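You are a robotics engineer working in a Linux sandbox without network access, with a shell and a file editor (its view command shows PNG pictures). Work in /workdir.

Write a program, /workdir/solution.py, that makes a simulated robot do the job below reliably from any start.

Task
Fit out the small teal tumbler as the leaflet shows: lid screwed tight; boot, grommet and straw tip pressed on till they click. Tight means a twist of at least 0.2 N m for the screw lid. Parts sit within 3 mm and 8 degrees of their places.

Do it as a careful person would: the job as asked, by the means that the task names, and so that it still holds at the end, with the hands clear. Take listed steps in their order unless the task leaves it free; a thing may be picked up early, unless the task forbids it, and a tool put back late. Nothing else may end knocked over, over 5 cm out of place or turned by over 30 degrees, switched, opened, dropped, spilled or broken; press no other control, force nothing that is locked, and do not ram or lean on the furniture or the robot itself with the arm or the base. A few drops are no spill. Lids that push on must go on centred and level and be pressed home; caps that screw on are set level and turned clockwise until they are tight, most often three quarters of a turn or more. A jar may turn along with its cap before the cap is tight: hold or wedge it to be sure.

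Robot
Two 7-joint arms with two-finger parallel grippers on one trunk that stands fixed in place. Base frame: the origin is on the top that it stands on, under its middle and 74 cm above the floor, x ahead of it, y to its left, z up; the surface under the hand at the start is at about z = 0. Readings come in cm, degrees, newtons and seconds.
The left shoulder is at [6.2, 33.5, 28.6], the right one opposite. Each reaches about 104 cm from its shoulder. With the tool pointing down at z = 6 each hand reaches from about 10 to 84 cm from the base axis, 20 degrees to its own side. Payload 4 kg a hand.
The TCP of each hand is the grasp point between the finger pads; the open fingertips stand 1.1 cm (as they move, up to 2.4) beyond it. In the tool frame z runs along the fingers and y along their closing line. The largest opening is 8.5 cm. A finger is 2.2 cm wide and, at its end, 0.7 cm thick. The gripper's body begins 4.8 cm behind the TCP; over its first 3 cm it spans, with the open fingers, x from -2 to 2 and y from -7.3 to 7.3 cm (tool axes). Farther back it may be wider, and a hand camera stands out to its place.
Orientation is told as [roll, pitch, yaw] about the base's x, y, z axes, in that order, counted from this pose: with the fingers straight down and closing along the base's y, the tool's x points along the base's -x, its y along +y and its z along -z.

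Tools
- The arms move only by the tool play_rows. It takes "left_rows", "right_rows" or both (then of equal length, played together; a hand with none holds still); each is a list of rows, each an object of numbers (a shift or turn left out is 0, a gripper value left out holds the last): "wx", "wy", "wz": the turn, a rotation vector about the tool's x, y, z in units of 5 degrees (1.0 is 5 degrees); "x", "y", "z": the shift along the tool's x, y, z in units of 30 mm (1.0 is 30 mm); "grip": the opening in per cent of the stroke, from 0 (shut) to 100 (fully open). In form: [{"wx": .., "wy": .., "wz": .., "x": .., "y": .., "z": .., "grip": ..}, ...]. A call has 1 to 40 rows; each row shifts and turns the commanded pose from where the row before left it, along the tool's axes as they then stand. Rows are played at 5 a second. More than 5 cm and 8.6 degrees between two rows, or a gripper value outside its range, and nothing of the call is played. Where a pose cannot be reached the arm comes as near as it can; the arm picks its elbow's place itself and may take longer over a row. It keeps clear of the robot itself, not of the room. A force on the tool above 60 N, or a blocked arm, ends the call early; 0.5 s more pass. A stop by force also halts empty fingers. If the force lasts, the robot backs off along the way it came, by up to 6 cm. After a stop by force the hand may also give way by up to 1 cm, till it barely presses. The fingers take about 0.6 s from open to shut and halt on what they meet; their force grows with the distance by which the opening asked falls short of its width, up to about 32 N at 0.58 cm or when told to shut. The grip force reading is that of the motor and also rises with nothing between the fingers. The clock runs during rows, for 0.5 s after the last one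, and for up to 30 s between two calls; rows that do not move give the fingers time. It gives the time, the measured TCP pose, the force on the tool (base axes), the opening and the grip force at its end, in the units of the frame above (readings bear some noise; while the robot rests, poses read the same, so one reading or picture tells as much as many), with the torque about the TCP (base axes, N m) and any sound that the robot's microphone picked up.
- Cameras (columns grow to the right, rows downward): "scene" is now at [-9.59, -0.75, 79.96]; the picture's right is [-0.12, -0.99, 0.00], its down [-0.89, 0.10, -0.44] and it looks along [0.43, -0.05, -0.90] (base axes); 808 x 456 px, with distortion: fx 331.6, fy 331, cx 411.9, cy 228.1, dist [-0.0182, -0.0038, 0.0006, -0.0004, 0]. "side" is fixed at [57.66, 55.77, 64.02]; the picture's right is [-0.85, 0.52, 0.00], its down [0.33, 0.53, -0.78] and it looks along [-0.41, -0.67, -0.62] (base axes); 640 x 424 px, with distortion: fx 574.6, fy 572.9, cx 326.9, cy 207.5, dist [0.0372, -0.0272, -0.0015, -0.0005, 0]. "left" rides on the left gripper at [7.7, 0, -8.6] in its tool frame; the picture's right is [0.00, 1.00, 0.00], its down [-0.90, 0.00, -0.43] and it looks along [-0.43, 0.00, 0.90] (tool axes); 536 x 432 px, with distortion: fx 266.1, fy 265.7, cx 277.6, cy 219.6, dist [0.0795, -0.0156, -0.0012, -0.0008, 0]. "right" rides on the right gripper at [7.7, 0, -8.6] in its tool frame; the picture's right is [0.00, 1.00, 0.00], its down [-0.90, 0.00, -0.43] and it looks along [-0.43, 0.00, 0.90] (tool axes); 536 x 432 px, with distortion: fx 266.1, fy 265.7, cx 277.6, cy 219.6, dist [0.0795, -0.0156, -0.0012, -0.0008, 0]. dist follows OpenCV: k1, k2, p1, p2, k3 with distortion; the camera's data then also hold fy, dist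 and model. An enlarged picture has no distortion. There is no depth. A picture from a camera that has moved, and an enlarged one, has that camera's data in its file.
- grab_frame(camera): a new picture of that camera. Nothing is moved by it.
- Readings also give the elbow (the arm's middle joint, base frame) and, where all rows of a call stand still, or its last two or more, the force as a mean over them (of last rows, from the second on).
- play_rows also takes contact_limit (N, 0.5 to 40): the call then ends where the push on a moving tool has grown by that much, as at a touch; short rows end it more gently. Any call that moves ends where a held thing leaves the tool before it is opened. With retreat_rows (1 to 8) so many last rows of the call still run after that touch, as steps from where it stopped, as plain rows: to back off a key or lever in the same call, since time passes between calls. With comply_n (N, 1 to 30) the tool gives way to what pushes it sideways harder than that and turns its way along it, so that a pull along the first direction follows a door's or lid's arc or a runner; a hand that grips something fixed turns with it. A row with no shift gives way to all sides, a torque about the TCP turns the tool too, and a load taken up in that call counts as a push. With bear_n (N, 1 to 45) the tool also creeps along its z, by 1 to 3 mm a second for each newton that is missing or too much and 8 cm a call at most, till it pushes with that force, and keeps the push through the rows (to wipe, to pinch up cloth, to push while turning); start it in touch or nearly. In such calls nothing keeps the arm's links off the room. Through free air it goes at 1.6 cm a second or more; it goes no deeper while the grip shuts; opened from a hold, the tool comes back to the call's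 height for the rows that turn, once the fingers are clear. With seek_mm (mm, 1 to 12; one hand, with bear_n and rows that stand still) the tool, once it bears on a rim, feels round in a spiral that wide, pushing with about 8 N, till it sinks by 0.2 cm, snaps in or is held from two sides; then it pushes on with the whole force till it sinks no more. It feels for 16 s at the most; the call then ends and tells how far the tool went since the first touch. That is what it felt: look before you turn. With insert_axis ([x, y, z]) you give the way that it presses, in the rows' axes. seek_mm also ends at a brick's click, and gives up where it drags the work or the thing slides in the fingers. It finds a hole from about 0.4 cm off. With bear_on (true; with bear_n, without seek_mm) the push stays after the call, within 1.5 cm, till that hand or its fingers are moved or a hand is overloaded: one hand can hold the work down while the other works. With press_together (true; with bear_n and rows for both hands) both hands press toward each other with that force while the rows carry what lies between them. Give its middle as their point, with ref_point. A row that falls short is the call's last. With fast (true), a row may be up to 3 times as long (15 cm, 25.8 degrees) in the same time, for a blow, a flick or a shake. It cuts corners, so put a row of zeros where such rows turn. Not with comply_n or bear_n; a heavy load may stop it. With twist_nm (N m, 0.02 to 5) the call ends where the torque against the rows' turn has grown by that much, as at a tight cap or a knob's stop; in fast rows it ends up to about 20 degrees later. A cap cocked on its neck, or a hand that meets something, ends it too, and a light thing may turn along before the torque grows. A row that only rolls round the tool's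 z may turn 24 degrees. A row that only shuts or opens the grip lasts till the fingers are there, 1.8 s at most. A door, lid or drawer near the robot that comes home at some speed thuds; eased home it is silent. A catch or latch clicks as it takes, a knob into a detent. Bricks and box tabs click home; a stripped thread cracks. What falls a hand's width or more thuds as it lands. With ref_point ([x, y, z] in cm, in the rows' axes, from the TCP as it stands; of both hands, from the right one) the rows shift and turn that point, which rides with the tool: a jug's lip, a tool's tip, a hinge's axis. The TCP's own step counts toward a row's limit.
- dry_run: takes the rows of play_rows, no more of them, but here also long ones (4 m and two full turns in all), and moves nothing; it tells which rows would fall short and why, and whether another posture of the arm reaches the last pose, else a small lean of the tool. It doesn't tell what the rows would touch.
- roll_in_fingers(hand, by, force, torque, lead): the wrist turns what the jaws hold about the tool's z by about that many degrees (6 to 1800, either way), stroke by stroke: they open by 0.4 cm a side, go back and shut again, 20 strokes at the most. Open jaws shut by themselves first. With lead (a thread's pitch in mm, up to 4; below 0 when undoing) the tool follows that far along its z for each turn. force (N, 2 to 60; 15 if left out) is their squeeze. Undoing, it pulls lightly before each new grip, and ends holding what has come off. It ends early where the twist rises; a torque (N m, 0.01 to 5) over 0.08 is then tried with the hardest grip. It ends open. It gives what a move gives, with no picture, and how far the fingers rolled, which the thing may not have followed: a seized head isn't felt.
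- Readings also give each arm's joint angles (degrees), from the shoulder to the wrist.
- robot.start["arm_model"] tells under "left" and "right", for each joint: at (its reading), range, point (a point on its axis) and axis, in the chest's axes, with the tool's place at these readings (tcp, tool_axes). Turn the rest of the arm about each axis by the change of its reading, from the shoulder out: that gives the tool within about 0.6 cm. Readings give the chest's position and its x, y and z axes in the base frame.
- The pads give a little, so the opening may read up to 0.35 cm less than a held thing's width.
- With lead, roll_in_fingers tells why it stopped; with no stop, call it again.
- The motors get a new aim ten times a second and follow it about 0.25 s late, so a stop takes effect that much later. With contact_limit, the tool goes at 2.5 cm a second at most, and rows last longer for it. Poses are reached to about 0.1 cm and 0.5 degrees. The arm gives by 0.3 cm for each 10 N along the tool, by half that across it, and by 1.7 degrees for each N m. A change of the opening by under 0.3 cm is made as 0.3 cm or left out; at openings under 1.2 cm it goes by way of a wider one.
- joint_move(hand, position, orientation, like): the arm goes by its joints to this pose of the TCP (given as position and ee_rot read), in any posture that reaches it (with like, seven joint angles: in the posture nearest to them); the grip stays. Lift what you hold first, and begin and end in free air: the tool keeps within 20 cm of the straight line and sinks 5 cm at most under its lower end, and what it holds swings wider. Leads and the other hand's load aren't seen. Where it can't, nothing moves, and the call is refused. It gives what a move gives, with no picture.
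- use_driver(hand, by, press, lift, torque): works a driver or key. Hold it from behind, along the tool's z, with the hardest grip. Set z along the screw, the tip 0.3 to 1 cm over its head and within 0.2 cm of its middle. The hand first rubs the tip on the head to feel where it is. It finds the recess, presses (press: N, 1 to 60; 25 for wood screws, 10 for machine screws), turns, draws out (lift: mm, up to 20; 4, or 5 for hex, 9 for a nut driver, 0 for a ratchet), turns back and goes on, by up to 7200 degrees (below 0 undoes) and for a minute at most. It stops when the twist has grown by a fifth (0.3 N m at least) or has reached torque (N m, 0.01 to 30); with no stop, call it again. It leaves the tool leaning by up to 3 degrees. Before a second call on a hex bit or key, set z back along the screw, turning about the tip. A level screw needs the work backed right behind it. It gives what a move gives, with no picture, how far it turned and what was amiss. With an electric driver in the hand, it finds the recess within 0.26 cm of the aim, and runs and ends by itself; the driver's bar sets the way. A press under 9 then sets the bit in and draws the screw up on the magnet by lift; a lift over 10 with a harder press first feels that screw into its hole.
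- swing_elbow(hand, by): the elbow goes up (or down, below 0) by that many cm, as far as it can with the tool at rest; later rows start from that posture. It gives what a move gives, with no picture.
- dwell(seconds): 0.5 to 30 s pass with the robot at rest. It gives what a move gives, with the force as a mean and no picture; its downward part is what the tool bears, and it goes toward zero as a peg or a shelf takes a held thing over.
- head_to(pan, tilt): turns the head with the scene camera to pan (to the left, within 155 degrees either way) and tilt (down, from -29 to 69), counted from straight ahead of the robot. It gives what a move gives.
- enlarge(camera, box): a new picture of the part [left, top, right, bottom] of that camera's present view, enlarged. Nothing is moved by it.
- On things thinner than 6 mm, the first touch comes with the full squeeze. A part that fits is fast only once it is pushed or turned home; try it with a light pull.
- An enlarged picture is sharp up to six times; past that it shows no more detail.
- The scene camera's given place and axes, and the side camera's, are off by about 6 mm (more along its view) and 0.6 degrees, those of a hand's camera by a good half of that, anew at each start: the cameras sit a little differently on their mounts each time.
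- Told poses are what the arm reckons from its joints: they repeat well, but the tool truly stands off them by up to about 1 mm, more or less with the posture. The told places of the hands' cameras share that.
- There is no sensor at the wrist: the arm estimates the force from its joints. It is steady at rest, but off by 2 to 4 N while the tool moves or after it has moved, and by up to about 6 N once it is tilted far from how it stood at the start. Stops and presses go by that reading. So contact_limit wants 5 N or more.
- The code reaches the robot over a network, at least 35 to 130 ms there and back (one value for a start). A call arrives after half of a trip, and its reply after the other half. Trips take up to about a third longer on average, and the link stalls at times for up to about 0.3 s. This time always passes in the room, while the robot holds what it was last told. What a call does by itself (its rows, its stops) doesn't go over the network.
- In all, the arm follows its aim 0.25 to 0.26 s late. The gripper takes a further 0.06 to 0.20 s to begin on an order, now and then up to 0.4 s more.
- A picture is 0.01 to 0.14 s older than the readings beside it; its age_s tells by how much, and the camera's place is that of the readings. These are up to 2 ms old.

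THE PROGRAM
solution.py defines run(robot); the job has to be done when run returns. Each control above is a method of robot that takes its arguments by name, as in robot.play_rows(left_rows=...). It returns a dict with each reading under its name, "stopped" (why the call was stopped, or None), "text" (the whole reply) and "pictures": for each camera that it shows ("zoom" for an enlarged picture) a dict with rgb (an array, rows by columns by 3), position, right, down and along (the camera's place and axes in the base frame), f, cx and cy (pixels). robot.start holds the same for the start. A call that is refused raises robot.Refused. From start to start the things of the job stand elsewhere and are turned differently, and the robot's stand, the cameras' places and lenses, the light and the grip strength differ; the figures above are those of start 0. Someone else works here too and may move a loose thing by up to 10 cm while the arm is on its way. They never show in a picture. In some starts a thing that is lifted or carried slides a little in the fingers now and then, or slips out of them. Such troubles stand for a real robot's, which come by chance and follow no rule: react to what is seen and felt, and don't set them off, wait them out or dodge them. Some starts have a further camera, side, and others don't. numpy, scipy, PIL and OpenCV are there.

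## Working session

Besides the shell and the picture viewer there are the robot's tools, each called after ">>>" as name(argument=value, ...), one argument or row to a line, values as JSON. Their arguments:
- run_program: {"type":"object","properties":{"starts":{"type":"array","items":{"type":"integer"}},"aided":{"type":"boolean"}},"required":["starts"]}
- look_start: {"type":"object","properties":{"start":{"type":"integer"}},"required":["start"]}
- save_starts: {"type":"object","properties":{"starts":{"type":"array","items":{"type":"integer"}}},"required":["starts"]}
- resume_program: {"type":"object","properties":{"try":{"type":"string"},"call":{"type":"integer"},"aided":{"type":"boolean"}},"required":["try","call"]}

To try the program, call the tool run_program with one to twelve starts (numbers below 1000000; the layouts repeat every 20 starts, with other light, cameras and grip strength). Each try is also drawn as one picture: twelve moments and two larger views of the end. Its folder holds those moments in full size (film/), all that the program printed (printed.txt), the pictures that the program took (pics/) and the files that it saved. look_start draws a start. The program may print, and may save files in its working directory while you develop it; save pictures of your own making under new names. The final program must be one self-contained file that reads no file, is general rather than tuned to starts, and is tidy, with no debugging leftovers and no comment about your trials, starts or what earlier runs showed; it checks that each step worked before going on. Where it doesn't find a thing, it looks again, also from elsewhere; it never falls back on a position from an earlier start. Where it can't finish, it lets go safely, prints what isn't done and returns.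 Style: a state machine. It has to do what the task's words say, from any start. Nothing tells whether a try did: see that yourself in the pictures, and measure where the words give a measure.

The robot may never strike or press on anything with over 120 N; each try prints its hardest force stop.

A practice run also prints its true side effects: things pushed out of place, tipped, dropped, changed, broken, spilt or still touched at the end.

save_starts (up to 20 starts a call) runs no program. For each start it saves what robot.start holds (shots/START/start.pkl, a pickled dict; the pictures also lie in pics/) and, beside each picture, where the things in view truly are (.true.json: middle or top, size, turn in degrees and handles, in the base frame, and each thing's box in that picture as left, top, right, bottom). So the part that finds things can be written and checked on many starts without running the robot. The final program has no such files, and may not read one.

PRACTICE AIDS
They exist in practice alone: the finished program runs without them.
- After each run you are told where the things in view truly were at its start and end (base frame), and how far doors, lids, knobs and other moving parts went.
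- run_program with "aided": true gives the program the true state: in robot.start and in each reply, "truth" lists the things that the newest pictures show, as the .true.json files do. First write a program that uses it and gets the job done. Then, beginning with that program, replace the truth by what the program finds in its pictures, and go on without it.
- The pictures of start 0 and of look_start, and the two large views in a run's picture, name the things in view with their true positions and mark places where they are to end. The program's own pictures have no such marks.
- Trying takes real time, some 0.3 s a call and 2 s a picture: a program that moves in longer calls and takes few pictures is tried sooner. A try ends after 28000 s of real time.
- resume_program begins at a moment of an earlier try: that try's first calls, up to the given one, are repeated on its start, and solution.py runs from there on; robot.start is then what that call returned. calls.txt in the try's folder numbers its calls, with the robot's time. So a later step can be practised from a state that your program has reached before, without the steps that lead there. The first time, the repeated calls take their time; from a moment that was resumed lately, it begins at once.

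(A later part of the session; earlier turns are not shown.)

```bash
cd /workdir && cat src/46_room.py
```

```text
# --------------------------------------------------------------------------- what is where

ROUGH = (.5, .5, .3, 8., 8., 8.)        # slack of a fit after a search, ...
LEVEL = (.4, .4, .3, .4, .4, 8.)        # ... and of one whose thing lies level


class Room:
    """All that the robot knows of the table."""

    def __init__(self):
        self.parts = make_parts()
        self.named = {part.name: part for part in self.parts}
        self.boards, self.post, self.leaflet = make_fixtures()
        self.fixtures = self.boards + [self.post, self.leaflet]
        self.holders = {}               # pegs and rails, by the part that was seen on them
        self.mistakes = {}              # by the part: places where a closer look showed nothing
        self.placed = None              # a part on the tumbler that is not yet found to sit right

    def known(self, but=()):
        return [thing for thing in self.fixtures + self.parts if thing.pose is not None and thing not in but]

    def fitted(self):
        return [part for part in self.parts if part.fitted]

    def stack(self):
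        return [part for part in self.parts if part.fitted or part is self.placed]

    def solids(self, but=()):
        bounds = [Solid(shift(0, 72, 50), (100, 10, 50)), Solid(shift(76, 0, 50), (10, 100, 50))]
        if self.leaflet.pose is None:
            bounds.append(Solid(shift(z=9), (100, 100, 9)))
        holders = [solid for part, solid in self.holders.items()
                   if part not in but or part.pose is None or not over(part.middle(), solid)]
        return bounds + holders + [solid for thing in self.known(but) for solid in thing.solids()]

    def screens(self, but=()):
        return figures(thing for thing in self.known(but) if thing is not self.leaflet)

    @staticmethod
    def trunk(side=None):
        """The robot's own stand, head post and shoulders, without the shoulder on that side."""
        return ([Solid(shift(-1, 0, 6), (9, 3, 6)), rod(5, 0, 6),
                 rod(2.5, 0, 72).moved(shift(z=11) @ turn('y', -11))]
                + [rod(6, 0, 35, 6, 33 * sign) for name, sign in SIDES.items() if name != side])

    def off_boards(self, points):
        """How far the points lie outside the boards, seen from above; below 0 over one."""
        flat = [Solid(board.pose, (*board.shell[0].half[:2], 999)) for board in self.boards]
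        return np.min([solid.distance(points) for solid in flat], 0)

    def middle(self):
        return np.mean([board.pose[:3, 3] for board in self.boards], 0)

    def in_work_area(self, points):
        """Which points lie round the boards and the robot, and neither in the robot nor under the leaflet."""
        sheet = (points - self.leaflet.pose[:3, 3]) @ self.leaflet.pose[:3, :3]
        hidden = (sheet[:, 0] > -1.5) & (np.abs(sheet[:, 1]) < 25)
        hidden |= np.any([solid.distance(points) < -0.5 for solid in self.trunk()], 0)
        return (np.abs(points[:, 0] - 20) < 33) & (np.abs(points[:, 1] - self.middle()[1]) < 54) & ~hidden

    # ---- the furniture

    def fixtures_stand(self, view):
        """Is the furniture known, and does the scene camera show the boards where they were?"""
        if any(thing.pose is None for thing in self.fixtures):
            return False
        self.register(view, (.6, .6, 0, 0, 0, .3))
        return all(refit(board, board.pose, [view], (.5, .5, .1, .3, .3, 1.5), self.screens([board])).score > 0.4
                   for board in self.boards)

    def find_boards(self, view):
        """Looks for the boards and the post in a view of the whole table."""
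        def clear_of_boards(points, pose):
            taken = [board.pose[:2, 3] for board in self.boards if board.pose is not None]
            return in_range(points, pose) & np.all([norm(points[:, :2] - at, axis=1) > 16 for at in taken], 0)

        for thing in self.fixtures:
            thing.pose = None
        for board in self.boards:
            self._place(board, view, list(board.attitudes(board.rests, 8.)), clear_of_boards, 0.3)
        self._place_post(view)
        poses = sorted((board.pose for board in self.boards), key=lambda pose: norm((pose - self.post.pose)[:2, 3]))
        for board, pose in zip(self.boards, poses):         # the wider one bears the post
            board.pose = refit(board, pose, [view], (.6, .6, 0, 0, 0, 1.5)).pose

    def measure_board(self, board, view):
        """Corrects a board's place by the view of a hand camera, which is truer than the scene camera."""
        fit = refit(board, board.pose, [view], (1.5, 1.5, 0, 0, 0, 1.5), self.post.figure(), 3000)
        if fit.score < 0.3:
            raise Trouble('a board is not where it was seen')
        board.pose = fit.pose

    def complete(self, view):
        """Corrects the scene camera's place by the measured boards, and finds the other furniture."""
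        self.post.pose = None
        self.register(view, (1.1, 1.1, 1.2, .4, .4, .4))
        self._place_post(view)
        self._place(self.leaflet, view, turn('z', np.arange(-36., 37., 6.)), in_range, 0.4)

    def _place_post(self, view):
        self._place(self.post, view, [shift(z=BOARD_TOP)], lambda points, pose: self.off_boards(points) < 0, 0.15)

    def _place(self, thing, view, poses, allowed, least):
        fits = find(thing, [view], poses, allowed, [(1., 1., .1, .3, .3, 5.)], count=3)
        if not fits or fits[0].merit < least:
            raise Trouble(f'the {thing.name} is not in sight')
        thing.pose = upright(fits[0].pose, poses[0][2, 3])

    def register(self, view, slack):
        """Corrects the scene camera's place by the things whose places are known."""
        fit = Fit(self.screens(), np.eye(4), [view], shift(*self.middle()), slack).search().polish()
        view.camera = inv(fit.pose) @ view.camera

    def review(self, view, centre, but):
        """Corrects the places of the things around a point by a hand camera's view."""
        for thing in self.known(but + self.stack()):
            if min(solid.distance(centre) for solid in thing.solids()) < 12:
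                fit = refit(thing, thing.pose, [view], (.9, .9, .02, .1, .1, 1.5), self.screens([thing]))
                if fit.score > 0.55 and fit.shown > 0.2:
                    change = fit.pose @ inv(thing.pose)
                    thing.pose = fit.pose
                    if thing in self.holders:
                        self.holders[thing] = self.holders[thing].moved(change)

    def crowding(self, points, radius, but):
        """How unfit places on the table are for a thing that needs that much room; 0 is good."""
        gaps = [solid.distance(points + height * UP) - wanted for solid in self.solids(but) + self.trunk()
                for height, wanted in ((1.5, radius), (8., radius + 4))]
        gaps += [norm(points - part.middle(), axis=-1) - radius - 8 for part in self.known(but + self.fixtures)
                 if part.heights(part.pose).min() < 0.6]
        return np.maximum(0, -np.min(gaps, 0))

    def free_spot(self, radius, but, near=(26., 0.)):
        """The place on the table, near the given one, with most room for a thing."""
        points = np.array([(x, y, 0.) for x in range(17, 42) for y in range(-30, 31)])
        return points[np.argmin(self.crowding(points, radius, but) + norm(points[:, :2] - near, axis=1) / 15)]

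    # ---- the tumbler with what is on it

    def cup(self, parts):
        """The parts up to the grommet as one thing."""
        parts = parts[1:2] + parts[:1] + parts[2:6]
        pose = shift(*self.named['boot'].pose[:3, 3])
        cup = Thing('tumbler', parts[0].colour, moved(figures(parts), inv(pose)), [],
                    period=360 if self.named['handle'] in parts else None)
        cup.pose = pose
        return cup

    def move_cup(self, change):
        for part in self.stack():
            part.pose = change @ part.pose

    def cup_shift(self, view, screens, slack):
        """How far from its known place a hand camera shows the tumbler, going by its round parts."""
        round_parts = [part for part in self.fitted()[:6] if part.period is None]
        cup = self.cup(round_parts)
        axes = shift(*cup.pose[:2, 3], min(cup.heights(cup.pose).max(), 14.))
        screens = screens + figures(part for part in self.fitted() if part not in round_parts)
        for play, least in ((slack, 0.38), (1.5, 0.55)):
            fit = Fit(cup.bodies, cup.pose, [view], axes, (play, play, .01, .03, .03, 0.), screens).search().polish()
            if fit.score > least or fit.shown < 0.2 and play == slack:
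                return shift(*fit.step[:2] * (fit.score > 0.45))
        raise Trouble('the tumbler is not where it was')

    def find_cup(self, views):
        """Looks for the tumbler anywhere in the views. Tells whether it is there."""
        cup = self.cup(self.stack())
        fits = find(cup, views, self.resting(cup, cup.rests),
                    lambda points, pose: self.may_lie(cup, points, pose) & self.in_work_area(points),
                    [LEVEL], self.screens(self.parts), count=6)
        if not fits or fits[0].merit < 0.3:
            return False
        level = BOARD_TOP * (self.off_boards(fits[0].pose[:3, 3]) < 0)
        self.move_cup(upright(fits[0].pose, level) @ inv(cup.pose))
        return True

    def look_on_cup(self, part, view):
        """The part's pose on the tumbler: where it is thought to be, or any way up on the top; else None."""
        least = 0.57 if part.name in ('seal', 'lid') else 0.35      # these two resemble the bare neck
        screens = self.screens([part])
        close, loose = (refit(part, part.pose, [view], slack, screens, 2000, 0.25)
                        for slack in ((.03, .03, .3, .5, .5, 10.), (.4, .4, .4, 8., 8., 10.)))
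        fit = loose if loose.merit > close.merit + 0.1 else close
        if fit.merit > least + 0.12:
            return fit.pose
        (x, y, base), straw = self.named['boot'].pose[:3, 3], self.named['straw']
        top = max(other.heights(other.pose).max() for other in self.fitted()[:6])
        poses = [shift(z=base + part.seat + 0.4) @ pose for pose in part.attitudes(lying(0, 20))]
        poses += [shift(z=top - 0.4 - part.heights(pose).min()) @ pose for pose in part.attitudes(part.rests)]
        if straw.fitted:            # it may be caught on the straw's end
            end = straw.heights(straw.pose).max()
            poses += [shift(z=end - part.middle(pose)[2]) @ pose for pose in part.attitudes(part.rests)]
        wide = find(part, [view], poses, lambda points, pose: norm(points[:, :2] - (x, y), axis=1) < 4,
                    [ROUGH], screens, count=8)
        if wide and wide[0].merit > max(fit.merit + 0.15, 0.55):
            return wide[0].pose
        return fit.pose if fit.merit > least else None

    # ---- the loose parts

    def may_lie(self, thing, points, pose):
        """At which points the thing may be, at the height of that pose."""
        off = self.off_boards(points)
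        return off < 1.5 if thing.heights(pose).min() > 0.1 else off > max(-1.5, 1.3 - thing.radius)

    def resting(self, part, rests):
        """The part's poses, at the origin, on the table, on a board and in its holder."""
        perches = lying(0, 30)[:len(rests)] if part.stand else []
        poses = [shift(z=part.stand) @ pose for pose in part.attitudes(perches)]
        for pose in part.attitudes(rests):
            poses += [shift(z=level - part.heights(pose).min()) @ pose for level in (0, BOARD_TOP)]
        return poses

    def sightings(self, part, views, rests, near=None, count=6):
        """The fits of a loose part, best first; near limits the search to (point, distance)."""
        def allowed(shape, points, pose):
            free = self.may_lie(shape, points, pose)
            if near:
                return free & (norm(points[:, :2] - near[0][:2], axis=1) < near[1])
            free &= self.in_work_area(points)
            cores = points - shape.middle(pose) + part.core(pose)
            for other in self.known(self.fixtures + [part]):
                if other.colour == part.colour:
                    free &= norm(cores - other.core(other.pose), axis=1) > min(part.radius, other.radius)
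            for place in self.mistakes.get(part, ()):
                free &= norm(points[:, :2] - place[:2], axis=1) > 2
            return free

        def fits_of(shape, rests, slacks):
            return find(shape, views, self.resting(shape, rests), functools.partial(allowed, shape), slacks,
                        self.screens([part]), count)

        fits = fits_of(part, rests, [LEVEL, ROUGH])
        if part.name == 'handle' and len(rests) > 1 and not (fits and fits[0].merit > 0.6):
            ring = Thing('ring', part.colour, part.bodies[:1], part.shell[:1])      # it may lean at any slant
            for fit in fits_of(ring, lying(0, 20, 40, 60, 75, 90), [ROUGH])[:4]:
                for pose in (fit.pose, fit.pose @ shift(*2 * ring.centre) @ turn('x', 180)):
                    fits += bow_fits(part, pose, fit)
        return [fit for fit in sorted(fits, key=worth, reverse=True) if fit.merit > 0.62       # pegs resemble parts
                or not any(over(part.middle(fit.pose), holder) for holder in self.holders.values())]

    def look_for(self, part, view, near=None, count=6):
        """The best fit of a loose part that may lie any way up, if there is one."""
        fits = self.sightings(part, [view], part.rests, near, count)
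        if near and fits and part.pose is not None:
            unmoved = refit(part, shift(*near[0] - part.middle()) @ part.pose, [view], LEVEL, fits[0].screens)
            if unmoved.merit > fits[0].merit and unmoved.support > 0.8 * fits[0].support:
                fits = [unmoved]
        return with_bow(part, fits[0]) if fits else None

    def survey(self, wide, close, parts):
        """Looks for these parts: as they usually lie, in the wide views and then the close ones, then any way up.

        A part that does not show is taken to be hidden where it was last seen."""
        last_seen = {part: part.pose for part in parts}
        for part in parts:
            part.pose = None
        for views, count, least in ((wide, 1, 0.55), (close, 1, 0.55), (wide + close, None, 0.3)):
            for colour in dict.fromkeys(part.colour for part in parts):
                group = [part for part in parts if part.colour == colour and part.pose is None]
                choices = [[(part, fit) for fit in self.sightings(part, views, part.rests[:count]) if fit.merit > least]
                           for part in group]
                for part, fit in allot(choices):
                    self.note(part, self.settled(part, with_bow(part, fit)))
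        for part in parts:
            part.pose = last_seen[part] if part.pose is None else part.pose

    def settled(self, part, fit):
        """The pose, along the fit's line of sight, in which the part best rests on something."""
        middle = part.middle(fit.pose)
        pose, sight = levelled(fit.pose, middle, 6.), middle - fit.views[0].eye
        off, on_end = self.off_boards(middle), abs(pose[2, 2]) > 0.999
        levels = {BOARD_TOP: off < 1.5, 0.: off > -min(part.radius, 1.5)}
        if on_end and part.stand:
            levels = {**(levels if (0, 0) in part.rests else {}), part.stand: off < 0}
        choices = [(fit.merit - 0.08, fit.pose)]
        for level in (level for level, possible in levels.items() if possible):
            guess = shift(*sight * (level - part.heights(pose).min()) / sight[2]) @ pose
            rested = refit(part, guess, fit.views, at_rest(pose, .15), fit.screens, 500)
            choices.append((rested.merit + 0.08 * (level == part.stand), rested.pose))
        return max(choices, key=lambda choice: choice[0])[1]

    def note(self, part, pose):
        """Keeps a loose part's pose, and the holder that it shows to be there."""
        if part.name == 'straw':        # its ends look alike
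            pose = min(pose, pose @ part.flip, key=lambda pose: norm(pose[:3, 3] - part.foot))
        if part.period is None:
            pose = frame(pose[:3, 3], pose[:3, 2], (1e-3, 0, 1))
        part.pose = pose
        if part.in_holder() and BOARD_TOP < part.stand < 4:
            radius, rise = (2., 0.) if part.name == 'seal' else (1., 1.2)
            self.holders[part] = rod(radius, 0, part.stand + rise, *pose[:2, 3])


def in_range(points, _):
    """Which points lie where furniture may stand."""
    return (points[:, 0] > 8) & (points[:, 0] < 80) & (np.abs(points[:, 1]) < 52)


def over(point, holder):
    return norm(point[:2] - holder.pose[:2, 3]) < 1.3


def levelled(pose, pivot, limit=4.):
    """The pose, set exactly on end or on its side if it nearly is."""
    error = wrap(between(pose[:3, 2], UP), 90.)
    correction = np.radians(error) * unit(np.cross(pose[:3, 2], UP)) * (abs(error) < limit)
    return nudge(np.r_[pivot, correction]) @ shift(*-pivot) @ pose


def at_rest(pose, play):
    """The slack of a fit whose thing rests at the pose's height."""
    tilt = 0.03 if abs(wrap(between(pose[:3, 2], UP), 90.)) < 0.5 else 2.
    return play, play, 0.01, tilt, tilt, 2.


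def upright(pose, height):
    """The level pose at that height that is nearest to the given one."""
    return shift(*pose[:2, 3], height) @ turn('z', azimuth(pose[:3, 0]))
```

```bash
cd /workdir && cat src/70_job.py
```

```text
# --------------------------------------------------------------------------- the job

State = enum.Enum('State', 'PREPARE SURVEY SEARCH NEXT INSPECT SWEEP PICK HAND_OVER LINE_UP '
                           'INSERT PRESS STRAIGHTEN RUN_DOWN TIGHTEN CHECK STRIP LAY_DOWN RECOVER FINISH GIVE_UP END')
HEAD_PANS = (0, 0, 12, -12)
SEARCH_SPOTS = [(x, y, 0) for x in (18, 38) for y in range(-45, 46, 15)]        # y from between the boards
NOOKS = [(0, y, 0) for y in (-48, -16, 16, 48)]                                 # beside the robot's stand
PATIENCE = 24               # troubles with one part before the job is given up
LID_START = 0.45            # how far above its place the lid sits on the thread's start
PECKS = [(0, 0), (-.14, 0), (.14, 0), (0, .14), (0, -.14)]      # tried in turn where a part catches
TWISTS = (0.3, 0.45)        # N m, with a margin over the 0.2 that the lid needs


class Job:
    """The state machine. Each state is a method that returns the next state."""

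    def __init__(self, robot):
        self.link, self.room = Link(robot), Room()
        self.arms = [Arm(self.link, side, self.room) for side in SIDES]
        self.arms[0].other, self.arms[1].other = self.arms[::-1]
        self.state = State.PREPARE
        self.scene_error = np.eye(4)        # how the scene camera truly sits
        self.part = self.room.parts[0]      # the part in work ...
        self.arm = self.arms[0]             # ... and the arm that works on it
        self.place = np.eye(4)              # where the lined-up part is to go
        self.entry = 0.                     # how far above that it enters, and ...
        self.mouth = np.zeros(2)            # ... how far aside
        self.catches = self.pinches = 0
        self.stripping = False              # do parts have to come off, as the straw stands on its head?
        self.unsure = False                 # has one look shown a fault that a second has to confirm?
        self.clicks = 0                     # clicks heard before this part came near its place
        self.tight = False
        self.doubts = []                    # the ways of taking the part that have been tried
        self.spots = []                     # where a search has yet to look

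    def run(self):
        while self.state is not State.END:
            for arm in self.arms:
                arm.whim = min(self.part.troubles, 4.)
            try:
                self.state = getattr(self, self.state.name.lower())()
            except SETBACKS as trouble:
                self.complain(trouble)
                self.state = State.RECOVER
            if self.part.troubles > PATIENCE and self.state not in (State.FINISH, State.END):
                self.state = State.GIVE_UP
        left = [part.name for part in self.room.parts if not part.fitted]
        print('Not done: ' + ', '.join(left) if left else 'The tumbler is fitted out.')

    def complain(self, trouble):
        print(f'{self.part.name}: {trouble}')
        self.part.troubles += 1

    # ---- getting to know the table

    def prepare(self):
        for arm in self.arms:
            arm.rest()
        for arm in self.arms:
            arm.calibrate()
        return State.SURVEY

    def survey(self):
        """Finds what is missing with the scene camera."""
        room = self.room
        for arm in self.arms:
            arm.rest()
        self.link.call('head_to', pan=HEAD_PANS[self.part.troubles % len(HEAD_PANS)], tilt=64)
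        scene = Camera(self.link, 'scene')
        scene.error = self.scene_error
        whole = scene.look(scene.first_place, [(10, 55, 0), (10, -55, 0), (80, 0, 32)], 6.)
        known = room.fixtures_stand(whole)
        if not known:
            room.find_boards(whole)
        boards = sorted(room.boards, key=lambda board: -board.pose[1, 3])
        close = [arm.look(around(board.middle(), 15.)) for arm, board in zip(self.arms, boards)]
        if not known:
            for board, view in zip(boards, close):
                room.measure_board(board, view)
            room.complete(whole)
        scene.error = self.scene_error = inv(scene.first_place) @ whole.camera
        half = np.array([(10, 21, 2), (29, -9, 2), (29, 51, 2), (43, 21, 19)])
        views = [scene.look(scene.first_place, half * (1, sign, 1), 6.) for sign in SIDES.values()]
        boot = room.named['boot']
        if room.fitted() and not room.find_cup(views):
            if room.stack() != [boot]:
                raise Trouble('the tumbler is not seen standing')
            boot.fitted = False
        if room.stack() == [boot]:
            boot.fitted = self.boot_is_ready(slack=1.5)
        taken = room.stack() + [arm.part for arm in self.arms] + [part for part in room.mistakes if part.pose is None]
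        room.survey(views, close, [part for part in room.parts if part not in taken])
        return State.NEXT

    def lost(self):
        """The parts that have to be found now: the one in work, and tall ones that an arm might hit."""
        held = [arm.part for arm in self.arms]
        return [part for part in self.room.parts
                if part.pose is None and part not in held and (part is self.part or part.top > 10)]

    def search(self):
        """Looks for a lost part from above, all over the table, with the hand cameras."""
        room, part = self.room, self.lost()[0]
        if not self.spots:
            spots = [*SEARCH_SPOTS + room.middle() * (0, 1, 0), *np.array(NOOKS)] + [part.foot] * int(part.foot.any())
            self.spots = sorted(spots, key=lambda spot: norm(spot - part.foot))
        while self.spots:
            spot = self.spots.pop(0)
            arm = self.look_down(spot, (21., 25., 30.))
            fit = self.sight(arm, part, arm.look(around(spot, 14.)))
            if fit:
                room.note(part, room.settled(part, fit))
                return State.NEXT
        room.mistakes.clear()
        if part is self.part:
            self.suspect_on_cup()
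        raise Trouble(f'the {part.name} is nowhere to be seen')

    def sight(self, arm, part, view, near=None):
        """The part's fit in the hand camera's view, if it is there. An enlarged view has to bear out a small one."""
        fit = self.room.look_for(part, view, near, count=8)
        if fit and fit.merit > 0.3 and part.radius < 2.5:
            spot = part.middle(fit.pose)
            fit = self.room.look_for(part, arm.look(around(spot, 3.), 6.), (spot, 2.), count=10)
        return fit if fit and fit.merit > 0.42 else None

    def suspect_on_cup(self):
        """Has the part in work looked for on the tumbler, where it may have dropped."""
        if self.room.fitted():
            self.place, self.entry = socket(self.room, self.part)
            self.part.pose, self.room.placed = self.place.copy(), self.part

    def look_down(self, point, heights, part=None):
        arm, joints, tool = plan_look(self.room, self.arms, point, heights, part)
        arm.other.rest()
        arm.travel(joints, tool)
        arm.grip(STROKE)
        return arm

    def next(self):
        left = [part for part in self.room.parts if not part.fitted]
        if not left:
            return State.FINISH
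        if left[0] is not self.part:
            self.part, self.doubts = left[0], []
            self.catches = self.pinches = 0
        laden = [arm for arm in self.arms if arm.part]
        if laden:
            self.arm = arm = laden[0]
            goes_on = arm.part is self.part and arm.holds_well() and not self.stripping
            return State.LINE_UP if goes_on else State.LAY_DOWN
        if self.stripping:
            return State.STRIP
        if self.room.placed:
            return State.CHECK
        return State.SEARCH if self.lost() else State.INSPECT

    def inspect(self):
        """Measures from above how the part lies."""
        room, part = self.room, self.part
        middle = part.middle()
        self.arm = arm = self.look_down(np.r_[middle[:2], part.heights(part.pose).max()], (7.5, 11., 16.), part)
        wide = arm.look(around(middle, part.radius + 7))
        room.review(wide, middle, [part])
        fit = self.sight(arm, part, wide, (middle, 2 + part.radius / 2)) or self.sight(arm, part, wide, (middle, 13.))
        if not fit:
            room.mistakes.setdefault(part, []).append(middle)
            part.pose = None
            raise Trouble('it is not where it was seen')
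        self.spots = []
        room.note(part, room.settled(part, fit))
        part.mark(part.pose)
        if norm(part.middle() - middle) > 3:
            self.complain('it lies elsewhere')
            return State.INSPECT
        if part.name == 'boot' and self.boot_is_ready():
            part.pose, part.fitted = upright(part.pose, 0.), True
            return State.NEXT
        return State.PICK

    def boot_is_ready(self, slack=0.5):
        """Does the boot stand on the table, with room to work all round?"""
        boot = self.room.named['boot']
        x, y, z = spot = boot.pose[:3, 3]
        if between(boot.pose[:3, 2], UP) > 5 or abs(z) > 0.5:
            return False
        here, best = self.room.crowding(np.array([spot, socket(self.room, boot)[0][:3, 3]]), 3., [boot])
        return 15 < x < 42 and abs(y) < 31 and here < best + slack

    # ---- taking a part

    def pick(self):
        room, part = self.room, self.part
        way = plan_pick(room, self.arms, part, self.doubts)
        if way is None:
            self.complain('no hand can take it where it lies')
            return State.CHECK if room.placed else State.SWEEP
        self.doubts.append(way)
        self.arm = arm = way.arm
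        arm.other.rest()
        arm.grip(way.grasp.opening)
        arm.travel(way.joints, way.start)
        view = arm.look(around(carry(way.pose, part.hull), 1.))
        for slack in [at_rest(way.pose, .3)] * (not room.placed) + [(.3, .3, .3, 3., 3., 3.)]:
            fit = refit(part, way.pose, [view], slack, room.screens([part]), 2000, 0.3)
            if fit.merit > 0.4:
                break
        else:
            raise Trouble('it has moved')
        tool = fit.pose @ way.grip
        part.pose = fit.pose
        arm.move(tool @ shift(z=-norm(way.start[:3, 3] - tool[:3, 3])))
        arm.move(tool, step=0.5, contact_limit=7)
        arm.take(part, way.grasp, inv(arm.pose) @ fit.pose)
        lift = (self.entry + 3) * UP if room.placed else self.way_out(arm)
        part.pose = room.placed = None
        arm.move(shift(*lift) @ arm.aim, step=0.5, contact_limit=15)
        if not arm.holds():
            raise Trouble('it slipped out of the fingers')
        return State.NEXT if way.fits or self.stripping else State.HAND_OVER

    def sweep(self):
        """Pushes the part to a freer place with shut fingertips."""
        arm, joints, (above, behind, _, end, _) = plan_sweep(self.room, self.arms, self.part)
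        arm.other.rest()
        arm.grip(0)
        arm.travel(joints, above)
        if not arm.feel(behind, 0.3):
            arm.feel(end, 0.4)
            self.part.pose = shift(*(arm.pose - behind)[:2, 3]) @ self.part.pose
            self.part.mark(self.part.pose)
        arm.glide(shift(z=3.) @ arm.aim)
        return State.INSPECT

    def way_out(self, arm):
        """The lift that keeps the part and the hand farthest from their neighbours."""
        lifts = np.concatenate([[4 * UP], spin(np.tile([1.5, 4.], (8, 1)), np.arange(8) * np.pi / 4)])
        if arm.part.in_holder():
            return lifts[0]
        steps = shift(*np.moveaxis(lifts[:, None] * np.array([.3, .6, 1.])[:, None], -1, 0))
        gaps = gap_to_solids(place_balls(steps @ arm.pose, arm.tool_balls()), self.room.solids([arm.part]))
        return lifts[np.argmax(np.minimum(gaps, 1.).mean(1) + 0.1 * (lifts[:, 0] ** 2 + lifts[:, 1] ** 2 == 0))]

    def hand_over(self):
        """The other hand takes the part by its top."""
        giver, taker, part = self.arm, self.arm.other, self.part
        giver.see_hold(giver.look(giver.load_points()))
        plan = plan_meeting(self.room, giver, 5.)
        if plan is None:
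            return State.LAY_DOWN
        giver.travel(plan.joints[giver], plan.poses[giver])
        taker.grip(plan.way.grasp.opening)
        taker.travel(plan.joints[taker], plan.poses[taker])
        if not giver.holds():
            raise Trouble('it slipped out of the fingers')
        giver.see_hold(taker.look(giver.load_points()), (.25, .25, .25))
        pose = giver.pose @ giver.hold @ plan.way.flip
        taker.move(pose @ plan.way.grip @ shift(z=-3))
        taker.move(pose @ plan.way.grip, step=0.5, contact_limit=8)
        taker.take(part, plan.way.grasp, inv(taker.pose) @ pose)
        self.arm = taker
        giver.let_go()
        giver.back_off(6)
        return State.LINE_UP

    # ---- putting it on

    def line_up(self):
        """Brings the part over its place, and corrects for what the camera shows."""
        room, arm, part = self.room, self.arm, self.part
        arm.other.rest()
        self.place, self.entry = socket(room, part)
        hover, joints, cost = plan_place(room, arm, part, arm.grasp, arm.hold, self.place, self.entry)
        if not np.isfinite(cost) or between(arm.hold[:3, 2], -UP) > 40:
            return State.HAND_OVER
        self.place = self.place @ turn('z', azimuth((hover @ arm.hold)[:3, 0]))
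        self.clicks = self.link.clicks
        arm.travel(joints, hover)
        self.mouth = np.zeros(2)
        near = HOVER if part.name in ('lid', 'daisy') else 1.2      # from closer by, these would hide their place
        for first, gap in ((True, HOVER), (False, near)):
            arm.move(self.tool_over(self.entry + gap))
            if not arm.holds():
                raise Trouble('it slipped out of the fingers')
            mouth = around(self.place[:3, 3] + (self.entry - 0.5) * UP, 3.8)
            whole = first or part.top < 5
            view = arm.look(np.r_[mouth, arm.load_points()] if whole else mouth, 5.)
            if whole:
                arm.see_hold(view)
            if room.fitted():
                self.see_place(view, arm.load(), 0.6 if first else 0.15)
        return State.INSERT

    def tool_over(self, height):
        """The tool's pose that holds the part level at that height over its place."""
        hold = self.arm.hold
        aside = self.mouth * np.clip(height - self.entry + 2, 0, 1)
        return shift(*aside, height) @ self.place @ inv(levelled(hold, hold[:3, 3], 1.5))

    def see_cup(self, view, screens, slack):
        """Corrects the tumbler's place by a hand camera's view."""
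        self.room.move_cup(self.room.cup_shift(view, screens, slack))
        self.place[:2, 3] = self.room.named['boot'].pose[:2, 3]

    def see_lean(self, view, parts, screens):
        """Measures how the straw, with the tip if that is among the parts, leans. Tells whether it is there."""
        axes = shift(*self.room.named['grommet'].middle())
        fit = Fit(figures(parts), np.eye(4), [view], axes,
                  (.02, .02, .01, 3., 3., 0.), screens + self.room.screens(parts)).search().polish()
        for part in parts if fit.score > 0.5 else ():
            part.pose = fit.pose @ part.pose
        return fit.score > 0.3 or fit.shown < 0.2

    def see_place(self, view, screens, slack):
        self.see_cup(view, screens, slack)
        straw = self.room.named['straw']
        if straw.fitted:
            if not self.see_lean(view, [straw], screens):
                raise Trouble('the straw is not where it was')
            self.mouth = carry(straw.pose, straw.top * UP[None])[0, :2] - self.place[:2, 3]

    def height(self):
        """How far the held part is above its place."""
        return (self.arm.pose @ self.arm.hold)[2, 3] - self.place[2, 3]

    def clicked(self):
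        return self.link.clicks > self.clicks

    def insert(self):
        """Lowers the part till it bears, and presses a push fit home."""
        arm, part = self.arm, self.part
        first_touch = LID_START if part.name == 'lid' else 0.5 if part.click is not None else 0.
        peck = shift(*arm.aim[:2, :2] @ PECKS[self.catches % len(PECKS)])
        aside = peck @ arm.poise(peck @ self.tool_over(self.entry + 0.4 + part.slant / 20), arm.hold[:3, 3])
        if part.slant:
            self.hook_over(aside)
        for height, step in ((self.entry - 1., 0.2), (first_touch + 0.7, 0.5), (-0.5, 0.2)):
            if not 0 <= height < 0.6 and height < self.height() and arm.feel(aside @ self.tool_over(height), step):
                break
        if not arm.holds():
            raise Trouble('it slipped out of the fingers')
        if self.height() < first_touch + 0.35 and part.click is not None:
            self.push(arm, 27.)
        play = 1.5 if part.name == 'straw' else 0.35        # a slide of the straw along itself hardly shows
        if not self.clicked() and self.height() > (first_touch + play if part.click is None else 0.3):
            self.catches += 1
            self.complain('it catches on the way in')
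            arm.glide(aside @ self.tool_over(self.entry + 2), step=1.)
            return State.LINE_UP if self.catches % len(PECKS) else State.LAY_DOWN
        part.pose = shift(*self.mouth * (part.name == 'tip'), first_touch * (not self.clicked())) @ self.place
        self.room.placed = part if part.name != 'boot' else None
        arm.let_go(30.)
        arm.glide(shift(z=max(4., self.entry + 2) if part.top < 10 else 4.) @ arm.aim, step=1.)
        if self.room.placed:
            return State.CHECK
        part.troubles += 1          # the boot is moved about only so often
        return State.INSPECT

    def hook_over(self, aside):
        """Brings a ring down over the neck with one side low, so that it cannot catch on the rim."""
        for height, ahead in ((0.8, 0.25), (0.05, 0.25), (0., -0.12), (-0.55, -0.12)):
            tool = aside @ self.tool_over(self.entry + height)
            ring = frame((tool @ self.arm.hold)[:3, 3], UP, tool[:3, 0])
            if self.arm.feel(ring @ shift(ahead) @ turn('y', self.part.slant) @ inv(ring) @ tool, 0.25):
                return

    def push(self, arm, most):
        """Presses down in small steps till the click comes."""
        for _ in range(24):
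            if self.clicked() or arm.reading('force')[2] > most:
                break
            arm.glide(shift(z=-0.12) @ arm.aim)

    def press(self):
        """Presses a push fit home with the fingertips on its top."""
        part = self.part
        opening = max(0., 2 * part.click - PAD_THICKNESS)
        tools = shift(*part.pose[:3, 3]) @ shift(z=part.top + fingertip(opening)) @ turn('z', SPINS) @ HANG
        runs = shift(z=[2., -1.]) @ tools[:, None]
        solids = self.room.solids(self.room.stack())
        arm, index, joints = best_arm(self.arms, runs, 0 * SPINS, solids, 'press it', travel=1 / 50)
        self.arm = arm
        arm.other.rest()
        arm.grip(opening)
        arm.travel(joints, runs[index, 0])
        arm.glide(runs[index, 1], step=0.2, contact_limit=6)
        self.push(arm, 36.)
        home = arm.pose[2, 3] < self.place[2, 3] + part.top + fingertip(opening) + 0.2
        arm.move(runs[index, 0])
        if not self.clicked():
            self.stripping = home and part.name == 'tip'
            raise Trouble('it does not click')
        part.pose = shift(*part.pose[:2, 3], self.place[2, 3])
        return State.CHECK

    def check(self):
        """Looks whether the part sits as it should."""
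        room, part = self.room, self.part
        top = max(part.heights(part.pose).max(), self.place[2, 3] + self.entry)
        self.arm = arm = self.look_down(np.r_[part.pose[:2, 3], top], (5., 8., 12.), part)
        view = arm.look(around(np.r_[part.pose[:2, 3], top - 2], 7. if part.name == 'handle' else 4.5))
        self.see_cup(view, part.figure(), 0.4)
        stem = {'straw': [part], 'tip': [room.named['straw'], part]}.get(part.name)
        if stem:
            self.see_lean(view, stem, [])
        if part.name in ('straw', 'daisy'):
            self.see_handle()
        if not (self.clicked() and part.click is not None):
            pose = room.look_on_cup(part, view)
            fault = 'it is not seen in its place' if pose is None else self.fault(pose)
            self.unsure = bool(fault) and not self.unsure
            if fault:
                self.complain(fault)
            if self.unsure:
                return State.CHECK
            part.pose = pose
            if pose is None:
                room.placed = None
                return State.SURVEY
            if fault:
                return State.PICK
        if part.click is not None and not self.clicked():
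            return State.PRESS
        if part.name == 'lid' and not self.tight:
            return State.RUN_DOWN if part.pose[2, 3] > self.place[2, 3] + 0.2 else State.TIGHTEN
        part.pose = shift(z=self.place[2, 3] - part.pose[2, 3]) @ part.pose
        if not stem:
            part.pose = upright(shift(*self.place[:3, 3] - part.pose[:3, 3]) @ part.pose, self.place[2, 3])
        elif self.pinches < 3 and between(stem[0].pose[:3, 2], UP) > (2.2 if self.pinches or part is stem[0] else 0):
            return State.STRAIGHTEN
        part.fitted, room.placed = True, None
        return State.NEXT

    def fault(self, pose):
        """What is wrong, if anything, with the part sitting on the tumbler in that pose."""
        part, offset = self.part, pose[:3, 3] - self.place[:3, 3]
        home = self.tight if part.name == 'lid' else part.click is None
        play = {'straw': 2., 'daisy': 0.45, 'tip': 0.7}.get(part.name, 0.28)      # the straw may still lean
        if between(pose[:3, 2], UP) > 7.5:
            return 'it sits askew'
        if offset[2] > (min(play, 0.45) if home else 0.8):
            return 'it sits too high'
        if norm(offset[:2]) > play:
            return 'it sits off centre'
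        if part.name == 'daisy' and abs(wrap(azimuth((inv(self.room.named['handle'].pose) @ pose)[:3, 0]), 60)) > 5:
            return 'no petal points along the handle'
        return None

    def straighten(self):
        """Stands the straw upright by two pinches, crosswise and centred on the tumbler's axis."""
        room, part = self.room, self.part
        self.pinches += 1
        height = (17.9 if part.name == 'tip' else 15.6) + fingertip(1.)
        tools = shift(*self.place[:2, 3], height) @ turn('z', SPINS) @ HANG
        runs = tools[:, None] @ np.array([shift(z=-5.), np.eye(4), turn('z', 90)])
        solids = room.solids(room.stack())
        arm, index, joints = best_arm(self.arms, runs, 0 * SPINS, solids, 'stand the straw upright', travel=1 / 50)
        self.arm = arm
        arm.other.rest()
        arm.grip(4.)
        arm.travel(joints, runs[index, 0])
        seen = []
        for tool in runs[index, 1:]:
            arm.move(shift(z=0.6) @ tool, step=1.)
            self.see_cup(arm.look(around(room.named['grommet'].middle(), 4.)), part.figure(), 0.15)
            seen.append(complex(*self.place[:2, 3]))
        axis = (seen[1] + 1j * seen[0]) / (1 + 1j)      # the camera's error has turned with the hand
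        for tool in runs[index, :0:-1]:
            tool[:2, 3] = axis.real, axis.imag
            arm.poise(tool, 1.5 * UP)
            arm.grip(0)
            arm.grip(4.)
        arm.back_off(5)
        for piece in (room.named['straw'], part):
            piece.pose = shift(*self.place[:2, 3], self.place[2, 3] + piece.seat - part.seat)
        return State.CHECK

    # ---- the lid

    def run_down(self):
        """Screws the lid down; the tumbler turns along at the end."""
        for _ in range(2):
            self.turn_lid(STROKE_ANGLE)
        self.see_handle()
        return State.TIGHTEN

    def turn_lid(self, sweep):
        """Turns the lid clockwise in one stroke of the wrist, bearing on it."""
        lid = self.part
        arm, joints, start = plan_turn(self.room, self.arms, sweep)
        self.arm = arm
        arm.other.rest()
        arm.grip(lid.grasps[0].opening)
        arm.travel(joints, start)
        self.onto_lid(arm)
        arm.take(lid, lid.grasps[0], inv(arm.pose) @ lid.pose)
        arm.play([{'wz': 2.}] * int(sweep / 10), bear_n=8)
        arm.aim = arm.pose
        lid.pose = shift(z=max(-LID_START / 2, self.place[2, 3] - lid.pose[2, 3])) @ lid.pose
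        arm.let_go()
        arm.back_off(3.5)

    def onto_lid(self, arm):
        """Looks at the lid from just above it and comes down round it."""
        lid = self.part
        fit = refit(lid, lid.pose, [arm.look(around(lid.middle(), 4.))], (.4, .4, .05, .5, .5, 0.), tries=2000)
        if fit.merit < 0.35:
            raise Trouble('the tumbler is not where it was')
        self.room.move_cup(shift(*fit.step[:2]))
        goal = arm.aim @ shift(z=3.5)
        goal[:2, 3] = lid.pose[:2, 3]
        arm.move(goal @ shift(z=-2.5))
        arm.move(goal, step=0.5, contact_limit=7)

    def see_handle(self):
        """Finds where the handle points, as it may have turned."""
        room, handle = self.room, self.room.named['handle']
        top = max(part.heights(part.pose).max() for part in room.stack())
        for _ in range(3):
            arm = self.look_down(np.r_[handle.pose[:2, 3], top], (5., 8., 12.), handle)
            view = arm.look(around(handle.pose[:3, 3] - 2 * UP, 7.5))
            aside = room.cup_shift(view, self.part.figure(), 0.4)
            pose = aim_bow(handle, aside @ handle.pose, view, room.screens([handle]))
            if pose is not None:
                handle.pose = shift(*handle.pose[:3, 3]) @ turn('z', azimuth(pose[:3, 0]))
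                return
            handle.pose = handle.pose @ turn('z', 120)
        raise Trouble('the handle is not in sight')

    def tighten(self):
        """One hand steadies the tumbler while the other twists the lid tight."""
        room, lid, sweep = self.room, self.part, 48.
        plan = plan_tightening(room, self.arms, sweep)
        if plan is None:
            self.complain('the handle is in the way of a steadying hand')
            self.turn_lid(70.)
            self.see_handle()
            return State.TIGHTEN
        holder, turner = plan.holder, plan.holder.other
        turner.rest()
        holder.grip(7.8)
        holder.travel(plan.clasp_joints, plan.clasp[0])
        turner.grip(lid.grasps[0].opening)
        turner.travel(plan.twist_joints, plan.twist[0])
        before = lid.pose[:3, 3]
        self.onto_lid(turner)
        clasp = shift(*lid.pose[:3, 3] - before) @ plan.clasp
        holder.move(clasp[0])
        holder.move(clasp[-1], step=0.5, contact_limit=8)
        if abs(holder.grip(0) - 5.7) > 0.5:
            raise Trouble('the steadying hand missed the tumbler')
        start = turner.aim
        for _ in range(12):
            turner.take(lid, lid.grasps[0], inv(turner.pose) @ lid.pose)
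            self.tight = bool(turner.play([{'wz': 0.4}] * int(sweep / 2 - 6), twist_nm=TWISTS[0])['stopped'])
            if self.tight:
                turner.play([{'wz': 0.4}] * 6, twist_nm=TWISTS[1])
            turner.aim = turner.pose
            turner.let_go()
            if self.tight:
                break
            turner.move(start)
        holder.grip(7.8)
        holder.back_off(7)
        turner.back_off(4)
        turner.rest()
        holder.rest()
        if not self.tight:
            raise Trouble('it does not get tight')
        lid.pose = shift(*lid.pose[:2, 3], self.place[2, 3])
        return State.CHECK

    # ---- when something has gone wrong

    def strip(self):
        """Takes the topmost part off again: the tip clicks on one end of the straw only."""
        self.part = part = self.room.placed = self.room.stack()[-1]
        part.fitted = False
        self.place, self.entry = socket(self.room, part)
        if part.name == 'straw':
            part.pose, self.stripping = part.pose @ part.flip, False
        return State.PICK

    def lay_down(self):
        self.part.troubles += 1
        self.put_down(self.arm)
        return State.NEXT

    def put_down(self, arm):
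        """Puts the held part down at a free place."""
        arm.other.rest()
        joints, (above, down) = plan_lay(self.room, arm)
        arm.travel(joints, above)
        arm.feel(down, 0.25)
        arm.part.pose = arm.pose @ arm.hold
        arm.part.mark(arm.part.pose)
        arm.let_go()
        arm.back_off(5)

    def recover(self):
        """Frees the hands, so that the table can be looked at afresh."""
        room = self.room
        for arm in self.arms:
            arm.aim = arm.pose
            if arm.part and not room.placed:
                self.feel_for_part(arm)
            if room.placed or not (arm.part and arm.holds()):
                arm.part = None
                arm.grip(max(arm.opening + 1.8, 3.))
        for arm in sorted(self.arms, key=lambda arm: arm.part is not None):
            arm.retreat()
        return State.SURVEY if all(arm.camera for arm in self.arms) else State.PREPARE

    def feel_for_part(self, arm):
        """Shuts the fingers; if they are empty, the part counts as dropped where they are."""
        part = arm.part
        arm.grip(0)
        if not arm.holds():
            part.pose = None
            part.mark(arm.pose @ arm.hold)
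            if self.room.fitted() and norm(part.foot[:2] - self.room.named['boot'].pose[:2, 3]) < 2.5:
                self.suspect_on_cup()

    def give_up(self):
        """Puts down whatever the hands hold."""
        for arm in self.arms * 3:
            with contextlib.suppress(*SETBACKS):
                self.recover()
                if arm.part:
                    self.put_down(arm)
        return State.FINISH

    def finish(self):
        for arm in self.arms * 2:
            with contextlib.suppress(*SETBACKS):
                arm.rest()
        return State.END


def run(robot):
    Job(robot).run()
```

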